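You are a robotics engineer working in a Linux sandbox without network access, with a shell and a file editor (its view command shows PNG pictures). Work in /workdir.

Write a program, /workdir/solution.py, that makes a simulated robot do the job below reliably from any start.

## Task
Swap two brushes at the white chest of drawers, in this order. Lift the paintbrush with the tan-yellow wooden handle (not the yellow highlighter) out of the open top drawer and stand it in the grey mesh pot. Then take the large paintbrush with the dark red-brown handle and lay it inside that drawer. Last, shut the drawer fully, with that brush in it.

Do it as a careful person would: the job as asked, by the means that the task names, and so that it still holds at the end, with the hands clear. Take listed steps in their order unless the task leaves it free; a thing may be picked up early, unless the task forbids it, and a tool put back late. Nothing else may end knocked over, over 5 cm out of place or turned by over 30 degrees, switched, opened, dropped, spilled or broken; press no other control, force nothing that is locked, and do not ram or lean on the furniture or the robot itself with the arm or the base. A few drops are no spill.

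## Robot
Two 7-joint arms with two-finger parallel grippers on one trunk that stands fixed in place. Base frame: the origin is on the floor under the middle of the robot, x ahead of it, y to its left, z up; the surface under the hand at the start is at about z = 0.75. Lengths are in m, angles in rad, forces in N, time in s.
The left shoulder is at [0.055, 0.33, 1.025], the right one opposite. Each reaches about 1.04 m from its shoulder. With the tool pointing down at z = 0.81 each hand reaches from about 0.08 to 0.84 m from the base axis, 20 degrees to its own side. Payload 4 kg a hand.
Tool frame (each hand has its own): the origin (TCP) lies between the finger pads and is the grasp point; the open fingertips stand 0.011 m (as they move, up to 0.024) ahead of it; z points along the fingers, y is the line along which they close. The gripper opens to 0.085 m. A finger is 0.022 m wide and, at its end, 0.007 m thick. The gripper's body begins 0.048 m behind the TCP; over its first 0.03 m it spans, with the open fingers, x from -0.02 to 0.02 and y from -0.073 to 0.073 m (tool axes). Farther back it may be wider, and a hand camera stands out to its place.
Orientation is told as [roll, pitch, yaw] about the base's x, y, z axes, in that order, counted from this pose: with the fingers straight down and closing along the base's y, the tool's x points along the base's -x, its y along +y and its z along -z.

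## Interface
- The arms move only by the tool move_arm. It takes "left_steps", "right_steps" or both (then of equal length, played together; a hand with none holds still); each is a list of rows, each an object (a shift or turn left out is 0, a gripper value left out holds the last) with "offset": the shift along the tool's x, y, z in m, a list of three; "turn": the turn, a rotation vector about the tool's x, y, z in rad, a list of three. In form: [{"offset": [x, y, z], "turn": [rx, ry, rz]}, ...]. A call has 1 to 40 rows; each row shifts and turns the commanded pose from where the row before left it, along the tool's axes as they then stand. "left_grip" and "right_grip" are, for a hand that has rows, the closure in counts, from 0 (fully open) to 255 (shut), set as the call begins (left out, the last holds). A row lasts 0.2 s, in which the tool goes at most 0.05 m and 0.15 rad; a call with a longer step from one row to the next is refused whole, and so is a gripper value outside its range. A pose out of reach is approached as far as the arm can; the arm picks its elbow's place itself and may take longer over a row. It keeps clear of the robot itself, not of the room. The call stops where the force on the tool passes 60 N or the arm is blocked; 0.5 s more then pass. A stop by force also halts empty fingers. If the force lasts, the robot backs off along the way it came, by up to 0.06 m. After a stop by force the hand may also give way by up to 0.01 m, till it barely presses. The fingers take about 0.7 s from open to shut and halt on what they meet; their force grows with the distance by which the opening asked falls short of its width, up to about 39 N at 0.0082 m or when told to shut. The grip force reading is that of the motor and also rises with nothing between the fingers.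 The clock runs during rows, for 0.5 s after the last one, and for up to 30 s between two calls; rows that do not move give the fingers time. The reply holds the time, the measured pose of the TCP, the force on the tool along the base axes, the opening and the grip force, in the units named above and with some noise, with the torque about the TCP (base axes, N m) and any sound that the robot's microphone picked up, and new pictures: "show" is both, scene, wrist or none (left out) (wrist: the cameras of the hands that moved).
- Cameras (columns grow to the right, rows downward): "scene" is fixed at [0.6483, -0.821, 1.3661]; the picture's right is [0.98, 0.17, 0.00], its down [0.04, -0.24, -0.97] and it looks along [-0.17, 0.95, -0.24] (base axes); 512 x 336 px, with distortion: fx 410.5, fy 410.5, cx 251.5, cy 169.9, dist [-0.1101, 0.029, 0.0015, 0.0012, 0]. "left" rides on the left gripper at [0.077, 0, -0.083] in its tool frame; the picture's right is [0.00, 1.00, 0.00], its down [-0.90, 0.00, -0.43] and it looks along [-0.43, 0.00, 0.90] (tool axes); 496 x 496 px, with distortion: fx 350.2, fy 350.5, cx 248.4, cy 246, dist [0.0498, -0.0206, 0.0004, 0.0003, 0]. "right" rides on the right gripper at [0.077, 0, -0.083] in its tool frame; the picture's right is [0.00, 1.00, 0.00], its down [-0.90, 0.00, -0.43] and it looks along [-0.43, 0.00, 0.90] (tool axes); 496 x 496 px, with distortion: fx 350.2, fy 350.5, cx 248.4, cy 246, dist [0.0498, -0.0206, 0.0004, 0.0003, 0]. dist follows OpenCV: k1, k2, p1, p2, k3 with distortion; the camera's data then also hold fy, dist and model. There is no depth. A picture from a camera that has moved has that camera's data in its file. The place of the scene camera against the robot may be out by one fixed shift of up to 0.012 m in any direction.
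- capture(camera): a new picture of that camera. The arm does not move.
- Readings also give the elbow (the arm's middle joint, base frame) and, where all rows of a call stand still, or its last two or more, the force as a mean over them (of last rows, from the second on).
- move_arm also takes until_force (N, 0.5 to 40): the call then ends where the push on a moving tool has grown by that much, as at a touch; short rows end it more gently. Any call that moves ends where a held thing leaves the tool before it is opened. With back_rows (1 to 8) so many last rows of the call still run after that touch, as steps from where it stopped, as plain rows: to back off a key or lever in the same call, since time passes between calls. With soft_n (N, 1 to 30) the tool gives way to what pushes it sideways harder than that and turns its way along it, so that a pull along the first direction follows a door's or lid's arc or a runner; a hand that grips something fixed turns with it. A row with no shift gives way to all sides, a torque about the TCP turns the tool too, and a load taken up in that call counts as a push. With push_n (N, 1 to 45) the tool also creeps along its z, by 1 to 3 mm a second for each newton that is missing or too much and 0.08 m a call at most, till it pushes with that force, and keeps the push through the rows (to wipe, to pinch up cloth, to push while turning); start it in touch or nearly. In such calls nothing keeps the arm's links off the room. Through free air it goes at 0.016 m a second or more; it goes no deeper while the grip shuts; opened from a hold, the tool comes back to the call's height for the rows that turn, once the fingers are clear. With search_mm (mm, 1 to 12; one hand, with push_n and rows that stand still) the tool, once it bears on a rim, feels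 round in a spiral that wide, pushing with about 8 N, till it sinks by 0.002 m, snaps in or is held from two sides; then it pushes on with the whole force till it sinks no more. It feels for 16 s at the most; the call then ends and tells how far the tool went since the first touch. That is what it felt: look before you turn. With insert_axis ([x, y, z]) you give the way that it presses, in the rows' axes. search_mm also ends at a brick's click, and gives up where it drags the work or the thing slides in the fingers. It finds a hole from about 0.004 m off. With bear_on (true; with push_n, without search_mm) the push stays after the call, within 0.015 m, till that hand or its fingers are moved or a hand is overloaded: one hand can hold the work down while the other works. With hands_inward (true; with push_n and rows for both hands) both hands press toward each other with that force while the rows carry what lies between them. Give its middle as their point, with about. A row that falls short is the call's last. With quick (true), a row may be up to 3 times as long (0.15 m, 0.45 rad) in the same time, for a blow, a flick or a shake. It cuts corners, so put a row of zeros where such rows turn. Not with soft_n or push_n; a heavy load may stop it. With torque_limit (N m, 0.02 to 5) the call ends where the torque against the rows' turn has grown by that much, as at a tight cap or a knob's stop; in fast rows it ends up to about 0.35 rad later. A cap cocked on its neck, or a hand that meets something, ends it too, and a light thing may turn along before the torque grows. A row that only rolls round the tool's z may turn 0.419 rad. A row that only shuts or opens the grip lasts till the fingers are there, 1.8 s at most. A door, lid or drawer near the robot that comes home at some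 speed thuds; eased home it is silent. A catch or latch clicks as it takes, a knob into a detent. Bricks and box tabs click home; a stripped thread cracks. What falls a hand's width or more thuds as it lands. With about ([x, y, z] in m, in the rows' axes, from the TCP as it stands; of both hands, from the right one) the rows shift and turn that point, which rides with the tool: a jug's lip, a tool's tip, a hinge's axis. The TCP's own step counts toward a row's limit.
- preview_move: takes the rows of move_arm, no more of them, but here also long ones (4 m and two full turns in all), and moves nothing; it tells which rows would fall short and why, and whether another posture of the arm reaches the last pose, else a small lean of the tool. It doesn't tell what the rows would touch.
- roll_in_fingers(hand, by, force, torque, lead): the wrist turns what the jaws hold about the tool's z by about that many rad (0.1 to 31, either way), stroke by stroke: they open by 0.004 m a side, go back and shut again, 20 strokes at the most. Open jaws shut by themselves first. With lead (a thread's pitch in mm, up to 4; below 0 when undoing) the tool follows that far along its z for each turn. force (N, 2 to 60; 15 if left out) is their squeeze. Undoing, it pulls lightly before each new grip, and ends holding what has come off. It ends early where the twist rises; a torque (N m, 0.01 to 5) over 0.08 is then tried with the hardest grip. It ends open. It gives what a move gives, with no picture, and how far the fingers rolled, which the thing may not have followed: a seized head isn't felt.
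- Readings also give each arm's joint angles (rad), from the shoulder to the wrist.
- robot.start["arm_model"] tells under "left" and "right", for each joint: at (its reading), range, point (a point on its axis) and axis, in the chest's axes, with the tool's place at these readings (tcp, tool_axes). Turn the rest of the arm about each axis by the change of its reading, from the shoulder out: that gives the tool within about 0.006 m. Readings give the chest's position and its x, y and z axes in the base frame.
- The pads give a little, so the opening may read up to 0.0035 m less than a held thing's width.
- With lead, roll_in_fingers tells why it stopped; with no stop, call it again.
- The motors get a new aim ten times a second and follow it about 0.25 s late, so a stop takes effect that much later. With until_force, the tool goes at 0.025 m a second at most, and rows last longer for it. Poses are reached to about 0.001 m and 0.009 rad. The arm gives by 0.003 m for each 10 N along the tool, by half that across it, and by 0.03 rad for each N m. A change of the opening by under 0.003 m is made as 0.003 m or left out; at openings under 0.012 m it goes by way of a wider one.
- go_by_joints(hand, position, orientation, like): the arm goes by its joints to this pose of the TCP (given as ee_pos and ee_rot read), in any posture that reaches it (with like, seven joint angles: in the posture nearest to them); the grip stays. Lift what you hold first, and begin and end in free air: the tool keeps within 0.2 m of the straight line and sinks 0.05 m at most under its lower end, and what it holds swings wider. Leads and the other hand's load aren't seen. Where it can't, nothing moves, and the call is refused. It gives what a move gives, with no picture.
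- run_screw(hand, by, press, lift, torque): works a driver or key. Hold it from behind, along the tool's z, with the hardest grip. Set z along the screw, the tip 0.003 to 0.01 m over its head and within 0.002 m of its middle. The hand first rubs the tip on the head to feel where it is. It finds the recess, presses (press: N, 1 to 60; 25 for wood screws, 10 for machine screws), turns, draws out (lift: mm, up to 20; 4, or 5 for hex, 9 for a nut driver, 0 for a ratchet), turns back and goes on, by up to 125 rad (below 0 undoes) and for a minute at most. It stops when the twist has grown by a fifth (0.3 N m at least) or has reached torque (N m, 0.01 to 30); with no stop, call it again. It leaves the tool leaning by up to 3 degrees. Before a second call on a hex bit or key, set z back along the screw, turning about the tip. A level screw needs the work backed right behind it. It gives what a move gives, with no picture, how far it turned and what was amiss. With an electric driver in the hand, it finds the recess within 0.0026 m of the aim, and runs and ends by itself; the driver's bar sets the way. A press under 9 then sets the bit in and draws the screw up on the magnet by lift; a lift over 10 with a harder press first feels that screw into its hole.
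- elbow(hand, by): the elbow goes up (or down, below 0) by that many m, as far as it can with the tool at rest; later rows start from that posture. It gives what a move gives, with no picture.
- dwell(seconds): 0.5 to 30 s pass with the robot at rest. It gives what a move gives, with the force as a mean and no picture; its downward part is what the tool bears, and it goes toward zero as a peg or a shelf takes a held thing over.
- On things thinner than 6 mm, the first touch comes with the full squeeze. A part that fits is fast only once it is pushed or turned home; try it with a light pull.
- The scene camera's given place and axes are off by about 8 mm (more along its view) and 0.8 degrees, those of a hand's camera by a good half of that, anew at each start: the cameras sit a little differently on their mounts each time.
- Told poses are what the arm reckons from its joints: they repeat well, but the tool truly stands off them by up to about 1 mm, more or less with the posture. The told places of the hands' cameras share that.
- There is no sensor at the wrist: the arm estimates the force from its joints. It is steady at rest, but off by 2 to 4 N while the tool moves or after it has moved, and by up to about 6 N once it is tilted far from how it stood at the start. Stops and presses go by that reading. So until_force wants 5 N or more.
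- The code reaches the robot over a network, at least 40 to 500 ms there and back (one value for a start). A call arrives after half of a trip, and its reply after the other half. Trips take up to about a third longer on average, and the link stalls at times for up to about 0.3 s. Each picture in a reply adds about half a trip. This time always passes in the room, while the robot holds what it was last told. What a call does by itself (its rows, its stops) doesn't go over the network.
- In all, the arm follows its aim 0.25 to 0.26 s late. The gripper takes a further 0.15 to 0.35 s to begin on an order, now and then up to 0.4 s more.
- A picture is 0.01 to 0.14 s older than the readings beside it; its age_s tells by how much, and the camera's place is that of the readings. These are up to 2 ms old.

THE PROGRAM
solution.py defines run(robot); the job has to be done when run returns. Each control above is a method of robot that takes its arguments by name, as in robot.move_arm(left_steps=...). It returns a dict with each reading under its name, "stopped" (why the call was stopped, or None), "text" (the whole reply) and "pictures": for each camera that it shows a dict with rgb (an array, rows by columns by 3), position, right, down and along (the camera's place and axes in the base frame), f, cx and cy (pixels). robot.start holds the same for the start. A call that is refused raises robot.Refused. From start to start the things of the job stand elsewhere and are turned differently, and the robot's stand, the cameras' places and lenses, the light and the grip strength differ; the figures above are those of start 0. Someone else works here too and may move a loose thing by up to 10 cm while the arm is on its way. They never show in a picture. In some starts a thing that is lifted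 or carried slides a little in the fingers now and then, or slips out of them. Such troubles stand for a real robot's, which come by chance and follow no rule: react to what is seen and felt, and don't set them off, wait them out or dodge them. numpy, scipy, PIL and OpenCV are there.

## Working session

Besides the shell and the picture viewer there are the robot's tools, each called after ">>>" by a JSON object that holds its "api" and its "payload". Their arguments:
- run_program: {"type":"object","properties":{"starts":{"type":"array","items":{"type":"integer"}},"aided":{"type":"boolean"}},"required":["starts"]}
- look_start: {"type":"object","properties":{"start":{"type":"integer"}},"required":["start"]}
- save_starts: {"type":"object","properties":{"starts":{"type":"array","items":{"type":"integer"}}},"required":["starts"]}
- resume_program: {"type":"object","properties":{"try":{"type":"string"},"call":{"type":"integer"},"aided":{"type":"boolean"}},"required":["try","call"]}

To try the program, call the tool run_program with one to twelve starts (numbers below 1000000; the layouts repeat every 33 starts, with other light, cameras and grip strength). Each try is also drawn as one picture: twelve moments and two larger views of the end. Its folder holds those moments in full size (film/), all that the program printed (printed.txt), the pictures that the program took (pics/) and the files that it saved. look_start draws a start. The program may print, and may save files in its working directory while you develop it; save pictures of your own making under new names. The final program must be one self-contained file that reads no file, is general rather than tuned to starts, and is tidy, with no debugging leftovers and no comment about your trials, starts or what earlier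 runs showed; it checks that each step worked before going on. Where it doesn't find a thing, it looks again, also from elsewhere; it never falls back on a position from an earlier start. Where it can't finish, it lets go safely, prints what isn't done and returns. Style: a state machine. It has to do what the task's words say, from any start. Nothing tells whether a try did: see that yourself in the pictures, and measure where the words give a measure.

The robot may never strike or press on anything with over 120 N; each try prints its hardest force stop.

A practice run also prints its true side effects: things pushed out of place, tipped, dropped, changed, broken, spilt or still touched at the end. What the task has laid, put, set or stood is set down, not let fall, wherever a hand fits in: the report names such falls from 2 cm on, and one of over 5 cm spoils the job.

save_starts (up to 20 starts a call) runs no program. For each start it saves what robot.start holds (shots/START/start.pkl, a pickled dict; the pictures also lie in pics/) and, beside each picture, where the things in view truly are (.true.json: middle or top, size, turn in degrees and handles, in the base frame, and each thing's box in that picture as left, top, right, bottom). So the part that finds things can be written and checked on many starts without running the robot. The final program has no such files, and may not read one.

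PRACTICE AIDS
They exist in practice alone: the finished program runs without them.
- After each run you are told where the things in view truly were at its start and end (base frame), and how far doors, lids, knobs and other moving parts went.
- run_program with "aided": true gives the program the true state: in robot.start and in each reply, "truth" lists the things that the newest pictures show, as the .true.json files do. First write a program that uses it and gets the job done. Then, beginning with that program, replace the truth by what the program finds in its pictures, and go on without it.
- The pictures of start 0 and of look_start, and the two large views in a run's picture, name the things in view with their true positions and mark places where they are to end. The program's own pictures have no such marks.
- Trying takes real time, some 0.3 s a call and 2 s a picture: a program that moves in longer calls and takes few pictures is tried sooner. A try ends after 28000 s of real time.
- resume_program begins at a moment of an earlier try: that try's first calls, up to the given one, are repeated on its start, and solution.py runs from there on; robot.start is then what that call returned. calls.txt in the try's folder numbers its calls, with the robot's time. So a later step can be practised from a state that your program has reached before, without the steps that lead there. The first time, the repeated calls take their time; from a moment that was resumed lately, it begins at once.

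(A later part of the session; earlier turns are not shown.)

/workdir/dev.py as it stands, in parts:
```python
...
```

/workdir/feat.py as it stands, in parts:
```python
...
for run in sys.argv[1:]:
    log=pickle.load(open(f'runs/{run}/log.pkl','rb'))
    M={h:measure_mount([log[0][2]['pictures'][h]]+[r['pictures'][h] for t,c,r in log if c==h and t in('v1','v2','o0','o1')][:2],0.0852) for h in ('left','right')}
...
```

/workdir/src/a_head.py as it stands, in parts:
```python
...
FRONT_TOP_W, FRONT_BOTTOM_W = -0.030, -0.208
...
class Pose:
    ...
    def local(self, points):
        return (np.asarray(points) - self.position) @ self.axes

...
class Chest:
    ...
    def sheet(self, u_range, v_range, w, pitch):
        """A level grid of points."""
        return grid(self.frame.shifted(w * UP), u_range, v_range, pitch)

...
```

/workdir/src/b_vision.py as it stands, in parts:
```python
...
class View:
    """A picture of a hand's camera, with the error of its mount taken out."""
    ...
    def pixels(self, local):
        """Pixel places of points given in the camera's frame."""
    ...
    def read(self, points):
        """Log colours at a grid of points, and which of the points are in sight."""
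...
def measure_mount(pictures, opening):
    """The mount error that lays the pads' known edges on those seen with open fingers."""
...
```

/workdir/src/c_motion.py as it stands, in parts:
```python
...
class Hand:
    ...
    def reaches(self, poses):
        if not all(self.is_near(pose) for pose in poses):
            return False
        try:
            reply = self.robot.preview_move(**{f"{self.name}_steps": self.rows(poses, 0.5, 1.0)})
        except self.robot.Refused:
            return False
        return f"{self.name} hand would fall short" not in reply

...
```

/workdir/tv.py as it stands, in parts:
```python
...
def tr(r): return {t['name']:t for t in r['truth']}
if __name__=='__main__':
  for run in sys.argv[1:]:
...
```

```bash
        poses = [pose for pose in self.way_back[:-1] if pose.position[2] > height - 0.01] + self.way_back[-1:]
        if poses:
            self.left.move(poses, step=0.015)
        self.way_back = []

    def check_hold(self):
        if self.left.opening < 0.004 or "left the tool" in str(self.left.stopped):
            raise Failure("the fingers are empty")

    def let_go(self, opening):
        self.left.move([self.left.pose.shifted(0.0015 * UP)])
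        self.left.grip(opening)
        self.load, self.set_down = None, True
        self.back_out()

    def push(self, v, force, slow_from=0.02):
        """Push the drawer in, easing it home; True if its catch clicked."""
        left, start = self.left, self.opening_at_fingertips()
        run = [pushing_pose(self.chest, v, opening) for opening in np.arange(slow_from, start, 0.02)[::-1]]
        if not (run and left.feel(run, 0.005, force)):
            left.feel([pushing_pose(self.chest, v, -0.012)], 0.0015, force)
        self.room.chest = replace(self.chest, opening=max(self.opening_at_fingertips(), 0.0))
        return "click" in left.heard

    def opening_at_fingertips(self):
        return FRONT_SHUT_U - self.chest.frame.local(self.left.pose.world(PUSHING_EDGE))[0]

    def park_right(self):
        pose = HOME["right"][0]
        if self.right.pose.gap(pose)[0] > 0.01:
            self.right.move([pose], step=0.04, swing=0.13)

    # ------------------------------------------------------------ looking

    def search(self):
        """Views of the left camera all over the drawer and the top."""
        self.left.grip(FULLY_OPEN)
        for u, v, w, tilt, distance in SEARCH:
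            if self.go(camera_pose(self.chest.at(u, v, w), tool_axes(tilt, self.chest.yaw), distance)):
                yield self.left.look()

    def observe(self, target):
        """Views of the right camera on a point, from one standpoint after another."""
        right = self.right
        for tilt, yaw, distance in STANDPOINTS:
            pose = camera_pose(target, tool_axes(tilt, self.chest.yaw + yaw), distance)
            if self.room.is_free([right.pose, pose], right.opening) and right.reaches([pose]):
                right.move([pose], step=0.04, swing=0.13)
                yield right.look()

    def note_pot(self, view):
        """Take the pot's place from the view, if it shows the pot."""
        room, pot = self.room, find_pot(view, self.chest)
        if pot is None:
            return False
        if room.standing is not None:
            room.standing = replace(room.standing, foot=room.standing.foot + pot - room.pot)
        room.pot = pot
        return True

    def measure(self, rough):
        """The lying brush from closer by and from two sides; None if it is not confirmed."""
        chest, across = self.chest, unit(np.cross(rough.direction, UP))
        floor = chest.surface_under(rough.middle)
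        poses = [camera_pose(rough.middle, tool_axes(tilt, chest.yaw), 0.34).shifted(shift * across)
                 for tilt in (0, 20, -15, 35) for shift in (0.055, -0.055, 0.12, -0.12)]
        eyes = [pose.world(CAMERA_ON_TOOL.position) for pose in poses]
        sightings, misses = [], 0
        for index in np.argsort([chest.hides(eye, rough.points()).sum() for eye in eyes], kind="stable"):
            if any(parallax(rough, eyes[index], eye) < 12 for eye, _ in sightings) or not self.go(poses[index]):
                continue
            view = self.left.look()
            brush = find_brush_near(view, rough, chest)
            if brush is None or (sightings and brush.gap(sightings[0][1]) > 0.05):
                misses += 1
                if misses == 3:
                    break
                continue
            sightings.append((view.camera.position, brush))
            if len(sightings) == 2:
                break
            plane = Pose(np.append(brush.middle[:2], floor), np.eye(3))
            self.around_brush = Clutter(view, grid(plane, (-0.15, 0.15), (-0.15, 0.15), 0.001),
                                        partial(chest.hides, view.camera.position))
        brush = triangulate(sightings) if len(sightings) == 2 else None
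        if brush is None or abs(brush.direction[2]) > 0.6 or brush.middle[2] < floor - 0.015:
            return None
        return brush.settled(floor + BRUSH_RADIUS)

    def watch_pot_and_load(self):
        self.check_hold()
        for view in self.observe(self.room.pot + 0.16 * UP):
            load = find_held_brush(view, self.kind, self.left.pose)
            if self.note_pot(view) and load is not None:
                self.load = load
                return
        raise Failure("the pot and the brush do not show together")

    def see_into_pot(self):
        """The tan brush standing in the pot, from two sides; None if it is not there."""
        self.left.grip(FULLY_OPEN)
        views = []
        for tilt, yaw in ((40, 15), (40, -25), (50, -5), (30, 35), (55, -35)):
            if self.go(camera_pose(self.room.pot + 0.07 * UP, tool_axes(tilt, self.chest.yaw + yaw), 0.33)):
                view = self.left.look()
                if self.note_pot(view):
                    views.append(view)
            standing = find_standing_brush(views[-2:], TAN, self.room.pot) if len(views) >= 2 else None
            if standing is not None or len(views) == 3:
                return standing
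        return None

    # ------------------------------------------------------------ planning

    def shunned(self, point):
        return sum(np.exp(-(np.linalg.norm(point - place) / 0.02) ** 2) for place in self.bad_places)

    def plan_grasp(self):
        """The handiest grasp that has room: its manner, its pose, the way out of it and the route there."""
        brush, kind = self.brush, self.kind
        holds = kind.hold + np.arange(-0.084, 0.022, 0.007)
        across = unit(np.cross(brush.direction, UP))
        pads = np.array([along * brush.direction + side * across
                         for along in (-0.01, 0.0, 0.01) for side in (-0.017, -0.012, 0.012, 0.017)])
        crowding = self.around_brush.at(brush.at(holds)[:, None] + pads, 0.0015).mean(1)
        options = []
        for (hold, crowded), side, lean, roll in itertools.product(
                zip(holds, crowding), (1, -1), (0, 12, -12, 24, -24, 36, -36), (0, 10, -10, 20, -20)):
            grasp = grasp_pose(brush, hold, side, lean, roll)
            twist = abs((bearing(-grasp.axes[:, 0]) - self.chest.yaw - 40 + 180) % 360 - 180)
            cost = (abs(hold - kind.hold) / 0.02 + abs(lean) / 20 + abs(roll) / 3 + twist / 60 + 5 * crowded
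                    + 2 * self.shunned(brush.at(hold)) + 3 * (kind is TAN and hold < POT_HEIGHT + 0.022))
            options.append((cost, (hold, side, lean, roll), grasp))
        for _, manner, grasp in sorted(options, key=lambda option: option[0]):
            way_in = self.left.is_near(grasp) and self.room.way_out(grasp, PINCH_OPENING)
            way_out = way_in and self.room.way_out(grasp, PINCH_OPENING, brush.seen_from(grasp))
            route = way_out and self.route(way_in[-1], way_in[::-1] + [grasp] + way_out)
            if route:
                return manner, grasp, way_in, route
        raise Failure("the hand has no room to take it")

    def plan_stand(self):
        """The hand's poses with the brush seated in the pot and over it, and the route there; or None."""
        room = self.room
        for lean, swing in itertools.product((20, 12, 25), (0, -20, 20, -40)):
            away = np.tan(np.radians(lean)) * heading(bearing(room.pot - self.left.shoulder) + swing)
            goal = Brush(self.kind, room.pot + POT_BOTTOM * UP - 0.5 * POT_HEIGHT * away, unit(UP + away))
            seat = carrying_pose(self.load, goal, away)
            entry = seat.shifted((POT_HEIGHT + 0.03) * (UP + away))
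            withdrawn = seat.shifted(-0.08 * seat.axes[:, 2])
            if (room.fits(seat.shifted(-0.006 * UP), RELEASE_OPENING)
                    and room.is_free([entry, seat, withdrawn], RELEASE_OPENING)):
                route = self.route(entry, [seat, withdrawn])
                if route:
                    return seat, entry, route
        return None

    def plan_lay(self):
        """The pose that lays the brush on the freest stretch of the drawer's floor, and the ways to it."""
        chest, kind = self.chest, self.kind
        goals = []
        for shift, v, angle in itertools.product((0.0, -0.03, 0.03), np.arange(-0.28, 0.29, 0.02),
                                                 range(0, 360, 15)):
            direction = heading(chest.yaw + angle)
            middle = chest.at(chest.inner_u / 2 + shift, v, FLOOR_W + BRUSH_RADIUS)
            goals.append(Brush(kind, middle - kind.length / 2 * direction, direction))
        points = np.array([goal.points() for goal in goals])
        crowding = self.in_drawer.at(points, 0.015).max(1)
        u, v, _ = chest.frame.local(points).T
        slack = np.min([u - chest.inner_u, -u, SIDE_INNER_V - np.abs(v)], axis=(0, 1))
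        options = []
        for goal, crowded, room_left in zip(goals, crowding, slack):
            contact = carrying_pose(self.load, goal, -UP)
            distance, angle = self.left.pose.gap(contact)
            cost = 20 * crowded + 3 * ramp(room_left, 0.045, 0.015) + angle + 2 * distance
            if room_left > 0.015:
                options.append((cost + 3 * self.shunned(goal.middle), contact))
        for _, contact in sorted(options, key=lambda option: option[0]):
            way_in = self.room.way_out(contact, PINCH_OPENING, self.load)
            route = way_in and self.route(way_in[-1], way_in[::-1] + [contact])
            if route:
                return contact, way_in, route
        raise Failure("the hand finds no room in the drawer")

    def plan_push(self):
        """Where along the drawer's front to push, and the route to a pose over that place."""
        for v in (-0.13, -0.06, -0.26, 0.0, 0.1):
            poses = [pushing_pose(self.chest, v, opening)
                     for opening in np.linspace(self.chest.opening + 0.03, -0.012, 8)]
            route = self.route(poses[0].shifted(0.1 * UP), poses)
            if route:
                return v, route
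        raise Failure("the hand cannot follow the drawer")


def run(robot):
    Job(robot).run()
EOF
cat > dev.py <<'EOF'


# ======================= development harness (not part of the program)
import pickle, traceback, time as _time
np.set_printoptions(precision=1, suppress=True, linewidth=200)
_real_print = print
_T = open("trace.txt", "w")
def tr(*a): _real_print(*a, file=_T, flush=True)
def print(*a): tr("!!", *a); _real_print(*a)
_LOG, _TRUTH, _CTX = [], {}, {"state": "", "t": 0.0, "job": None, "prev": 0, "seq": []}
_NAME = {TAN: "mop paintbrush", RED: "large round paintbrush"}
class _Proxy:
    def __init__(s, r): s._r = r; s.start = r.start; s.Refused = r.Refused; s._truth(r.start)
    def _truth(s, rep):
        for t in rep.get("truth", []) or []:
            old = _TRUTH.get(t["name"])
            if old and "centre" in t and "drawer" not in t["name"] and np.linalg.norm(np.subtract(t["centre"], old["centre"])) > 0.004:
                job = _CTX["job"]
                if not (job and job.load is not None and t["name"] == _NAME[job.kind]):
                    tr("   MOVED", t["name"], old["centre"], "->", t["centre"], t.get("yaw"), t.get("tilt"))
            _TRUTH[t["name"]] = t
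    def capture(s, camera):
        rep = s._r.capture(camera=camera); s._truth(rep); job = _CTX["job"]
        hand = getattr(job, camera)
        _LOG.append(dict(tag=f"{len(_LOG)}{_CTX['state'][:4]}", cam=camera, picture=rep["pictures"][camera], opening=hand.opening, mount=hand.mount_error.copy(),
                         left=(job.left.pose.position, job.left.pose.axes), truth=rep.get("truth"), kind=job.kind.name,
                         chest=job.room and (job.chest.frame.position, job.chest.frame.axes, job.chest.opening)))
        tr("   pic", _LOG[-1]["tag"], camera)
        return rep
    def preview_move(s, **k):
        rep = s._r.preview_move(**k); _CTX["prev"] += 1
        txt = rep if isinstance(rep, str) else str(rep)
        if _CTX["prev"] == 1 or "fall short" in txt: tr("   preview", type(rep).__name__, txt[:200])
        return rep
    def _moved(s, what, hand, rep):
        _CTX["t"] = rep["t"]
        tr(f"   {rep['t']:.0f} {hand[0]} {what} ->", np.array(rep[hand + "_ee_pos"]) * 1000, np.degrees(rep[hand + "_ee_rot"]).round(), "op %.4f" % rep[hand + "_opening"], "F", np.array(rep[hand + "_force"]),
           "J", np.array(rep[hand + "_joint angles"]), "E", np.array(rep[hand + "_elbow"]) * 100, str(rep["stopped"] or "")[:70], rep.get("heard") or "")
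        return rep
    def move_arm(s, **k):
        hand = "left" if "left_steps" in k else "right"
        return s._moved(f"{len(k[hand + '_steps'])}r" + "".join(f" {a}={b}" for a, b in k.items() if "steps" not in a), hand, s._r.move_arm(**k))
    def go_by_joints(s, **k): return s._moved("joints", k["hand"], s._r.go_by_joints(**k))
    def __getattr__(s, n): return getattr(s._r, n)
def _err(b):
    t = _TRUTH.get(_NAME[b.kind])
    return f"mid {b.middle * 1000} dir {bearing(b.direction):.1f}/{np.degrees(np.arcsin(b.direction[2])):.1f}" + (f" ERR {(b.middle - t['centre']) * 1000} true {t.get('yaw')}/{t.get('tilt')}" if t else "")
def _wrap(name, show):
    f = globals()[name]
    def g(*a, **k):
        r = f(*a, **k); tr("     ", name, "None" if r is None else show(r, *a)); return r
    globals()[name] = g
_wrap("find_brush_near", lambda r, *a: _err(r))
_wrap("triangulate", lambda r, *a: _err(r))
_wrap("find_standing_brush", lambda r, *a: _err(r))
_wrap("find_held_brush", lambda r, v, k, h: f"hold {-r.foot @ r.direction * 1000:.1f} z {r.at(-r.foot[0] / r.direction[0])[2] * 1000:.1f} rot {np.degrees(np.arcsin(r.direction[2])):.1f} " + _err(r.carried_to(h)))
_wrap("find_pot", lambda r, *a: f"{r * 1000}" + (f" ERR {(r + [0, 0, .049] - _TRUTH['brush pot']['centre']) * 1000}" if "brush pot" in _TRUTH else ""))
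_wrap("measure_mount", lambda r, *a: r * 1000)
def _chest_err(c, *a):
    t = _TRUTH.get("top supply chest drawer")
    return f"{c.frame.position * 1000} yaw {c.yaw:.1f} open {c.opening:.3f}" + (f" ERR {(c.frame.position - [t['handles'][0][0] + 0.312, t['centre'][1], 0.95]) * 1000}" if t and t.get("handles") else "")
_wrap("fit_chest", _chest_err)
def _method(name, show=None):
    f = getattr(Job, name)
    def g(self, *a, **k):
        if show is None:
            _CTX["state"] = name; _CTX["seq"].append(name[:4]); tr(f"== {name} {self.kind.name} t={_CTX['t']:.0f}")
        t0 = _time.process_time(); r = f(self, *a, **k)
        if show: tr("     ", name, "None" if r is None else show(self, r), "cpu %.1f" % (_time.process_time() - t0))
        return r
    setattr(Job, name, g)
for _s in State:
    if _s is not State.END: _method(_s.name.lower())
_method("plan_grasp", lambda s, r: f"{np.array(r[0]) * [1000, 1, 1, 1]} route {len(r[3])}")
_method("plan_lay", lambda s, r: _err(s.load.carried_to(r[0])).split("ERR")[0])
_method("plan_stand", lambda s, r: f"route {len(r[2])}")
_method("lower", lambda s, r: f"short {r * 1000:.1f}")
_method("push", lambda s, r: f"click {r} opening {s.opening_at_fingertips() * 1000:.1f}")
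def run(robot):
    try:
        job = _CTX["job"] = Job(_Proxy(robot)); job.run()
    except Exception:
        tr(traceback.format_exc()); _real_print(traceback.format_exc()[-600:])
    finally:
        _real_print(" ".join(_CTX["seq"]), "| t=%.0f previews %d pics %d" % (_CTX["t"], _CTX["prev"], len(_LOG)))
        pickle.dump((robot.start, _LOG), open("log.pkl", "wb"))
EOF
cat > build.sh <<'EOF'
#!/bin/bash
cd /workdir
cat src/a_head.py src/b_vision.py src/c_motion.py src/d_job.py > core.py
if [ "$1" = dev ]; then cat core.py dev.py > solution.py; else cp core.py solution.py; fi
python -m pyflakes core.py 2>/dev/null; python -c "import ast;ast.parse(open('solution.py').read())"; wc -l solution.py
EOF
chmod +x build.sh; ./build.sh dev; python -c "import core"
```

```text
1412 solution.py
```

>>> {"api": "run_program", "payload": {"starts": [0], "aided": true}}

```text
start 0: the program ran to its end; ended at 231 s after 123 calls; force stops 0; side effects: none; picture: runs/005_start0/film.png
truly, at the start (base frame, m): mop paintbrush middle [0.51, 0.334, 0.775], turned -2.0 degrees; brush pot middle [0.765, 0.25, 0.999], turned -90.0 degrees; large round paintbrush middle [0.675, 0.149, 0.955], turned -90.0 degrees; top supply chest drawer inside top [0.539, 0.35, 0.769], turned -90.0 degrees; top supply chest drawer middle [0.478, 0.35, 0.81], slid to 0.3 (shut 0.0, open 0.343); ruler middle [0.535, -0.365, 0.751], turned -87.0 degrees
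truly, at the end (base frame, m): mop paintbrush middle [0.787, 0.249, 1.037], turned -3.0 degrees; brush pot middle [0.765, 0.25, 0.999], turned -90.0 degrees; top supply chest drawer middle [0.778, 0.35, 0.81], slid to -0.0 (shut 0.0, open 0.343); spare rose paint pan middle [0.71, 0.37, 0.955], turned -72.0 degrees; spare sap green paint pan middle [0.71, 0.41, 0.955], turned -82.0 degrees; spare lemon yellow paint pan middle [0.71, 0.45, 0.955], turned -92.0 degrees
truly, parts that move: top supply chest drawer slides from 0 (shut) to 343 (open) mm: 300 at the start, -0 to 300 on the way, -0 at the end
The job is done.
surv find pick insp stan revi find pick insp lay find revi shut | t=231 previews 30 pics 25
```

```bash
cd /workdir && grep -v "^   [0-9]* [lr] \|pic " runs/005_start0/trace.txt | cut -c1-190
```

```text
      measure_mount [ 2.4  2.2  5.3 -6.1]
      measure_mount [-1.6  3.9 -5.2  3.7]
== survey tan brush t=0
      measure_mount [ 2.4  2.3  5.2 -4.5]
   preview dict {'stopped': None, 'text': 'every row is in reach', 'every row is in reach': '', 'truth': [{'name': 'mop paintbrush', 'centre': [0.51, 0.334, 0.775], 'size': [0.197, 0.012, 0.
      measure_mount [ 2.4  2.4  5.3 -3.3]
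      measure_mount [ 1.7  2.7  7.1 -2.3]
      fit_chest [610.1 345.2 957. ] yaw 1.0 open 0.295 ERR [-9.9 -4.8  7. ]
      find_pot [745.8 245.6 957. ] ERR [-19.2  -4.4   7. ]
== find tan brush t=26
      find_pot None
      find_brush_near mid [505.7 329.2 781.2] dir -1.2/-0.0 ERR [-4.3 -4.8  6.2] true -2.0/1
      find_brush_near mid [506.2 331.3 781.2] dir -1.5/0.0 ERR [-3.8 -2.7  6.2] true -2.0/1
      triangulate mid [507.2 330.3 774.8] dir -1.4/0.9 ERR [-2.8 -3.7 -0.2] true -2.0/1
== pick tan brush t=39
      plan_grasp [135.   1.   0.   0.] route 1 cpu 0.2
      find_brush_near mid [500.6 332.8 781.2] dir -1.2/0.0 ERR [-9.4 -1.2  6.2] true -2.0/1
      lower short -6.1 cpu 0.0
      find_brush_near mid [499.9 333.6 781.2] dir -1.4/-0.0 ERR [-10.1  -0.4   6.2] true -2.0/1
== inspect tan brush t=60
      measure_mount [-1.6  3.9 -5.1  2.8]
      find_held_brush hold 128.2 z 16.4 rot -0.8 mid [ 432.9  250.2 1049.5] dir -14.2/0.8 ERR [-3.1  1.2  2.5] true -14.0/1
== stand tan brush t=65
      plan_stand route 1 cpu 0.0
   preview dict {'stopped': None, 'text': 'right hand would fall short: row 1 (row 1: joint 7 at its end (1 is at the shoulder); short by 0.018 m and 0.0 rad; another posture of the arm reac
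      measure_mount [-1.6  3.9 -5.1  2.5]
      find_held_brush hold 126.2 z 20.4 rot -0.5 mid [ 812.   237.3 1181.8] dir -7.2/69.7 ERR [ 1.   1.3 -0.2] true -8.0/70
      find_pot [761.8 246.8 957. ] ERR [-3.2 -3.2  7. ]
      plan_stand route 1 cpu 0.0
   preview dict {'stopped': None, 'text': 'right hand would fall short: row 1 (row 1: joint 7 at its end (1 is at the shoulder); short by 0.017 m and 0.07 rad; another posture of the arm rea
      measure_mount [-1.6  3.9 -5.1  2.7]
      find_held_brush hold 126.1 z 20.3 rot -0.5 mid [ 823.6  240.2 1180.6] dir -6.4/70.1 ERR [ 0.6  1.2 -0.4] true -7.0/70
      find_pot [761.8 246.3 957. ] ERR [-3.2 -3.7  7. ]
      plan_stand route 1 cpu 0.0
      lower short -6.5 cpu 0.0
      find_pot [763.3 247.9 957. ] ERR [-1.7 -2.1  7. ]
== review tan brush t=96
   MOVED mop paintbrush [0.774, 0.243, 1.048] -> [0.787, 0.249, 1.037] -3.0 64
      find_pot [752.3 243.6 957. ] ERR [-12.7  -6.4   7. ]
      find_pot [749.7 251.6 957. ] ERR [-15.3   1.6   7. ]
      find_standing_brush mid [ 777.4  248.1 1046.4] dir 1.2/60.1 ERR [-9.6 -0.9  9.4] true -3.0/64
== find red-brown brush t=111
      find_pot None
      find_brush_near mid [668.5 146.2 962.2] dir -88.7/0.0 ERR [-6.5 -2.8  7.2] true -90.0/1
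      find_brush_near mid [664.7 145.8 962.2] dir -87.9/0.0 ERR [-10.3  -3.2   7.2] true -90.0/1
      triangulate mid [673.5 146.8 954.2] dir -89.7/1.7 ERR [-1.5 -2.2 -0.8] true -90.0/1
== pick red-brown brush t=122
      plan_grasp [125.  -1.   0.   0.] route 1 cpu 0.1
      find_brush_near mid [674.2 148.2 962.2] dir -89.4/-0.0 ERR [-0.8 -0.8  7.2] true -90.0/1
      lower short -5.8 cpu 0.0
      find_brush_near mid [673.5 148.4 962.2] dir -89.5/-0.0 ERR [-1.5 -0.6  7.2] true -90.0/1
== inspect red-brown brush t=140
      find_held_brush hold 128.6 z 16.1 rot -0.6 mid [ 476.5  237.3 1050.9] dir 166.4/0.8 ERR [ 1.5 -0.7  2.9] true 166.0/1
== lay red-brown brush t=148
      plan_lay mid [481.9 122.9 781.2] dir 136.0/0.0  cpu 0.3
      lower short -3.0 cpu 0.0
== find red-brown brush t=171
   MOVED large round paintbrush [0.475, 0.238, 1.048] -> [0.48, 0.124, 0.774] 136.0 1
      find_pot None
      find_brush_near mid [479.1 120.5 781.2] dir 136.8/0.0 ERR [-0.9 -3.5  7.2] true 136.0/1
      find_brush_near mid [476.7 119.  781.2] dir 136.6/-0.0 ERR [-3.3 -5.   7.2] true 136.0/1
      triangulate mid [480.4 119.2 773.2] dir 136.8/0.5 ERR [ 0.4 -4.8 -0.8] true 136.0/1
== review red-brown brush t=181
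      find_pot [752.3 244.1 957. ] ERR [-12.7  -5.9   7. ]
      find_pot [749.2 251.6 957. ] ERR [-15.8   1.6   7. ]
      find_standing_brush mid [ 776.9  248.1 1046.4] dir 1.2/60.1 ERR [-10.1  -0.9   9.4] true -3.0/64
== shut red-brown brush t=189
      push click True opening -7.5 cpu 0.0
      push click False opening -7.8 cpu 0.0
!! The job is done.
```

View /workdir/runs/005_start0/film.png

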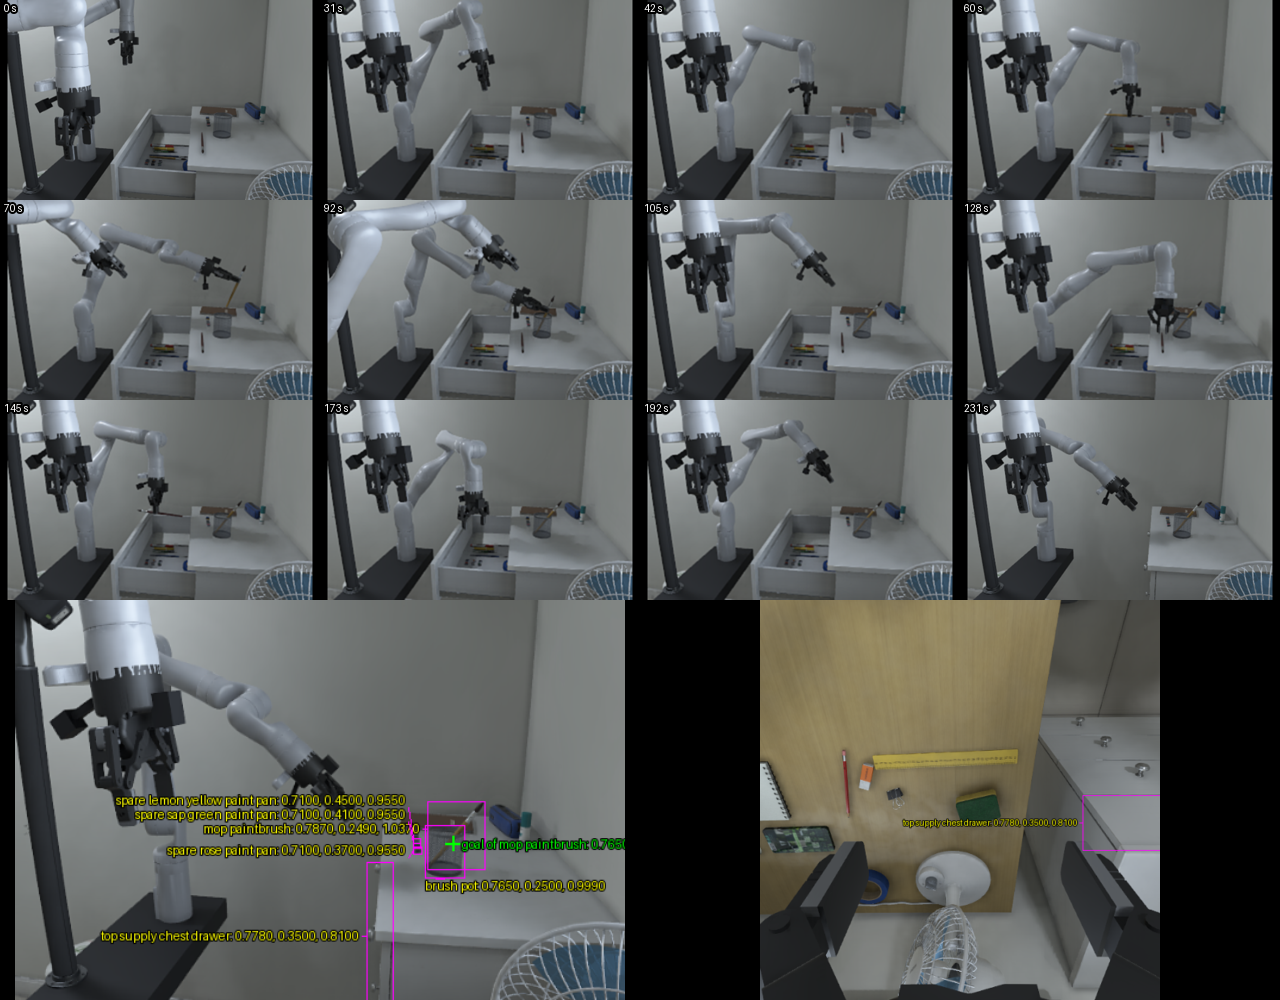

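```bash
cd /workdir && cat > L.py <<'EOF'
import pickle,sys,json,time,glob
exec(open('src/a_head.py').read()+open('src/b_vision.py').read()+open('src/c_motion.py').read())
np.set_printoptions(precision=1,suppress=True,linewidth=170)
def load(run):
    start,log=pickle.load(open(f'runs/{run}/log.pkl','rb'))
    M={h:[e['mount'] for e in log if e['cam']==h][-1] if any(e['cam']==h for e in log) else np.zeros(4) for h in('left','right')}
    for e in log:
        e['view']=View(e['picture'],e['opening'],M[e['cam']]); e['T']={t['name']:t for t in e['truth'] or []}
        e['ch']=e['chest'] and Chest(Pose(*e['chest'][:2]),e['chest'][2])
    return start,log,M
def true_chest(start,log):
    for T in [{t['name']:t for t in start.get('truth',[])}]+[e['T'] for e in log]:
        t=T.get('top supply chest drawer')
        if t and t.get('handles'): return Chest(Pose(np.array([t['handles'][0][0]+0.312,t['centre'][1],0.95]),np.eye(3)),0.3)
def img(v):
    im=np.exp(v.log_rgb)[:,:,::-1]; im=im/np.percentile(im,98)*255; return np.clip(im,0,255).astype(np.uint8).copy()
def pj(v,P): return v.pixels(v.camera.local(P))
def mont(ims,cols,path='v/a.png'):
    ims=list(ims)
    while len(ims)%cols: ims.append(ims[0]*0)
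    cv2.imwrite(path,np.vstack([np.hstack(ims[i:i+cols]) for i in range(0,len(ims),cols)]))
if __name__=='__main__':
    start,log,M=load(sys.argv[1]); ims=[]
    for i in sys.argv[3:]:
        e=log[int(i)]; im=img(e['view']); cv2.putText(im,e['tag'],(5,20),0,0.7,(0,0,255),2); ims.append(im)
    mont(ims,int(sys.argv[2]))
EOF
cat > t1.py <<'EOF'
from L import *
import matplotlib; matplotlib.use('Agg'); import matplotlib.pyplot as plt
start,log,M=load(sys.argv[1]); ch=true_chest(start,log)
pics=[start['pictures']['left']]+[e['picture'] for e in log if e['tag'].endswith('surv')]
for p in pics: print(measure_mount([p],0.0852)*1000)
V=[View(p,0.0852,M['left']) for p in pics]
fig,ax=plt.subplots(len(V),3,figsize=(13,2*len(V)))
for i,v in enumerate(V):
    for j,(u,w,nm) in enumerate([(0,0,'top edge'),(ch.inner_u,FRONT_TOP_W,'front inner'),(ch.outer_u,FRONT_TOP_W,'front outer')]):
        us=np.arange(-0.04,0.04,0.0005); P=ch.sheet((u-0.04,u+0.04),(-0.3,0.1),w,0.0005)[:,::4]
        c,s=v.read(P); m=(c.mean(2)*s).sum(1)/np.maximum(s.sum(1),1); ax[i,j].plot(us[:len(m)]*1000,m[:len(us)]); ax[i,j].axvline(0,c='r')
        if j==0:
            e=ch.frame.local(v.camera.position); ax[i,j].axvline((e[0]*0.02/(e[2]+0.02))*1000,c='g')
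        ax[i,j].set_title(nm+str(ch.frame.local(v.camera.position)*1000),fontsize=8)
plt.tight_layout(); plt.savefig('v/a.png',dpi=80)
EOF
python t1.py 005_start0
```

```text
Traceback (most recent call last):
  File "/workdir/t1.py", line 2, in <module>
    import matplotlib; matplotlib.use('Agg'); import matplotlib.pyplot as plt
    ^^^^^^^^^^^^^^^^^
ModuleNotFoundError: No module named 'matplotlib'
```

View /workdir/v/a.png

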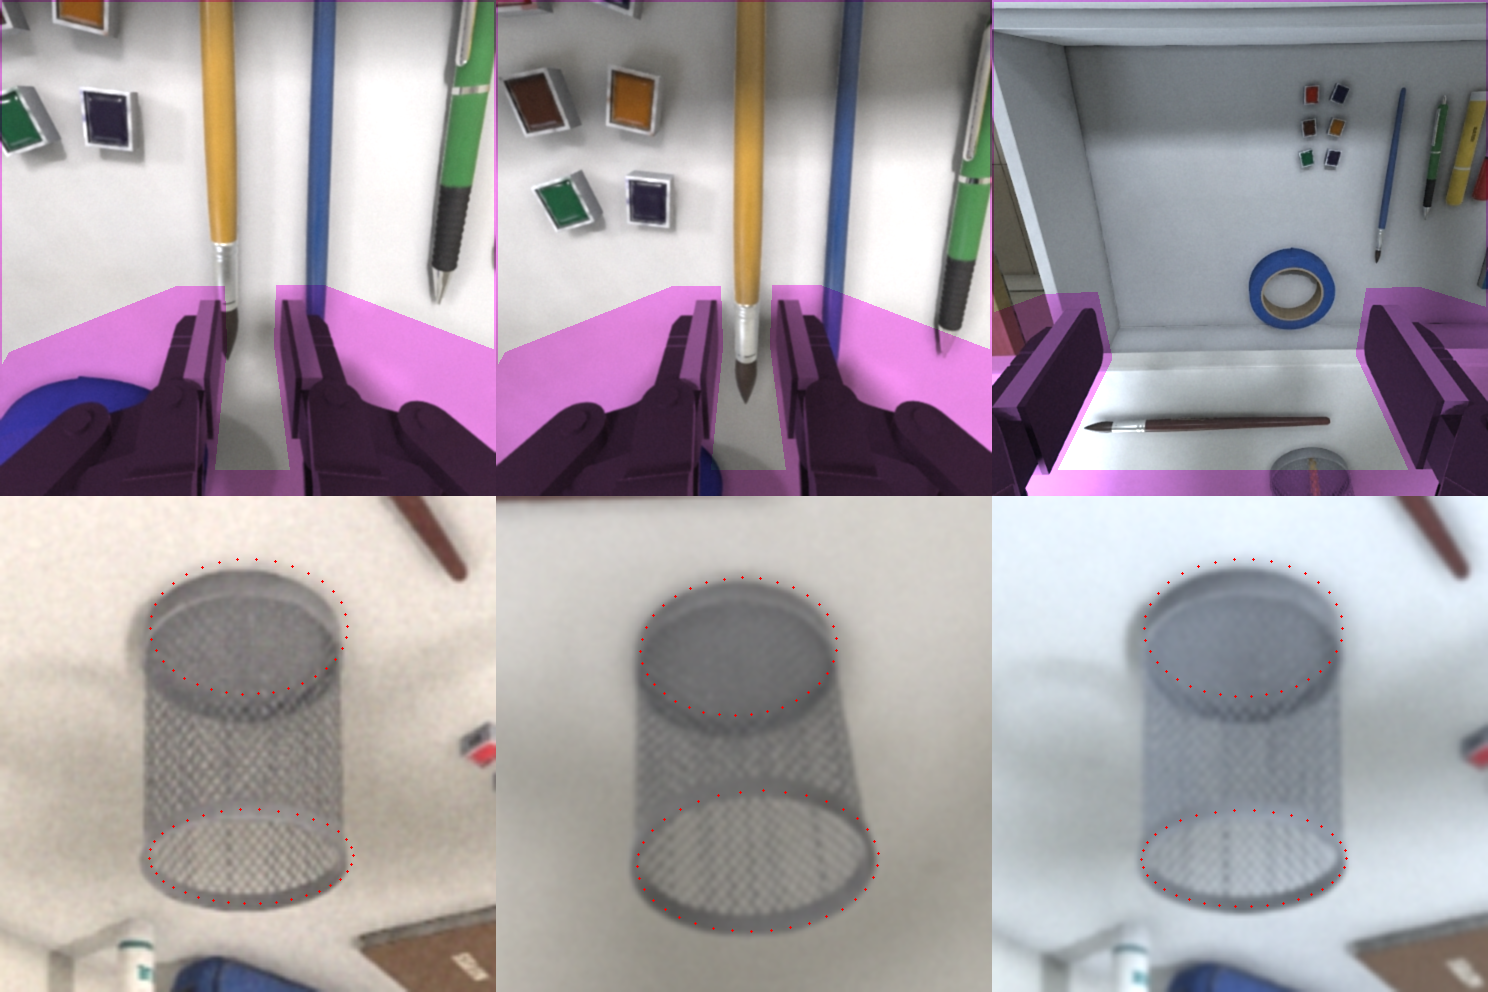

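```bash
cd /workdir && python - <<'EOF'
p='src/c_motion.py'; s=open(p).read()
s=s.replace('''return f"{self.name} hand would fall short" not in reply''','''return "fall short" not in reply["text"]''')
open(p,'w').write(s)
p='dev.py'; s=open(p).read()
s=s.replace('''txt = rep if isinstance(rep, str) else str(rep)''','''txt = rep["text"]''').replace('''if _CTX["prev"] == 1 or "fall short" in txt: tr("   preview", type(rep).__name__, txt[:200])''','''if txt != "every row is in reach": tr("   preview", txt[:140])''')
open(p,'w').write(s)
EOF
./build.sh dev
```

```text
1412 solution.py
```

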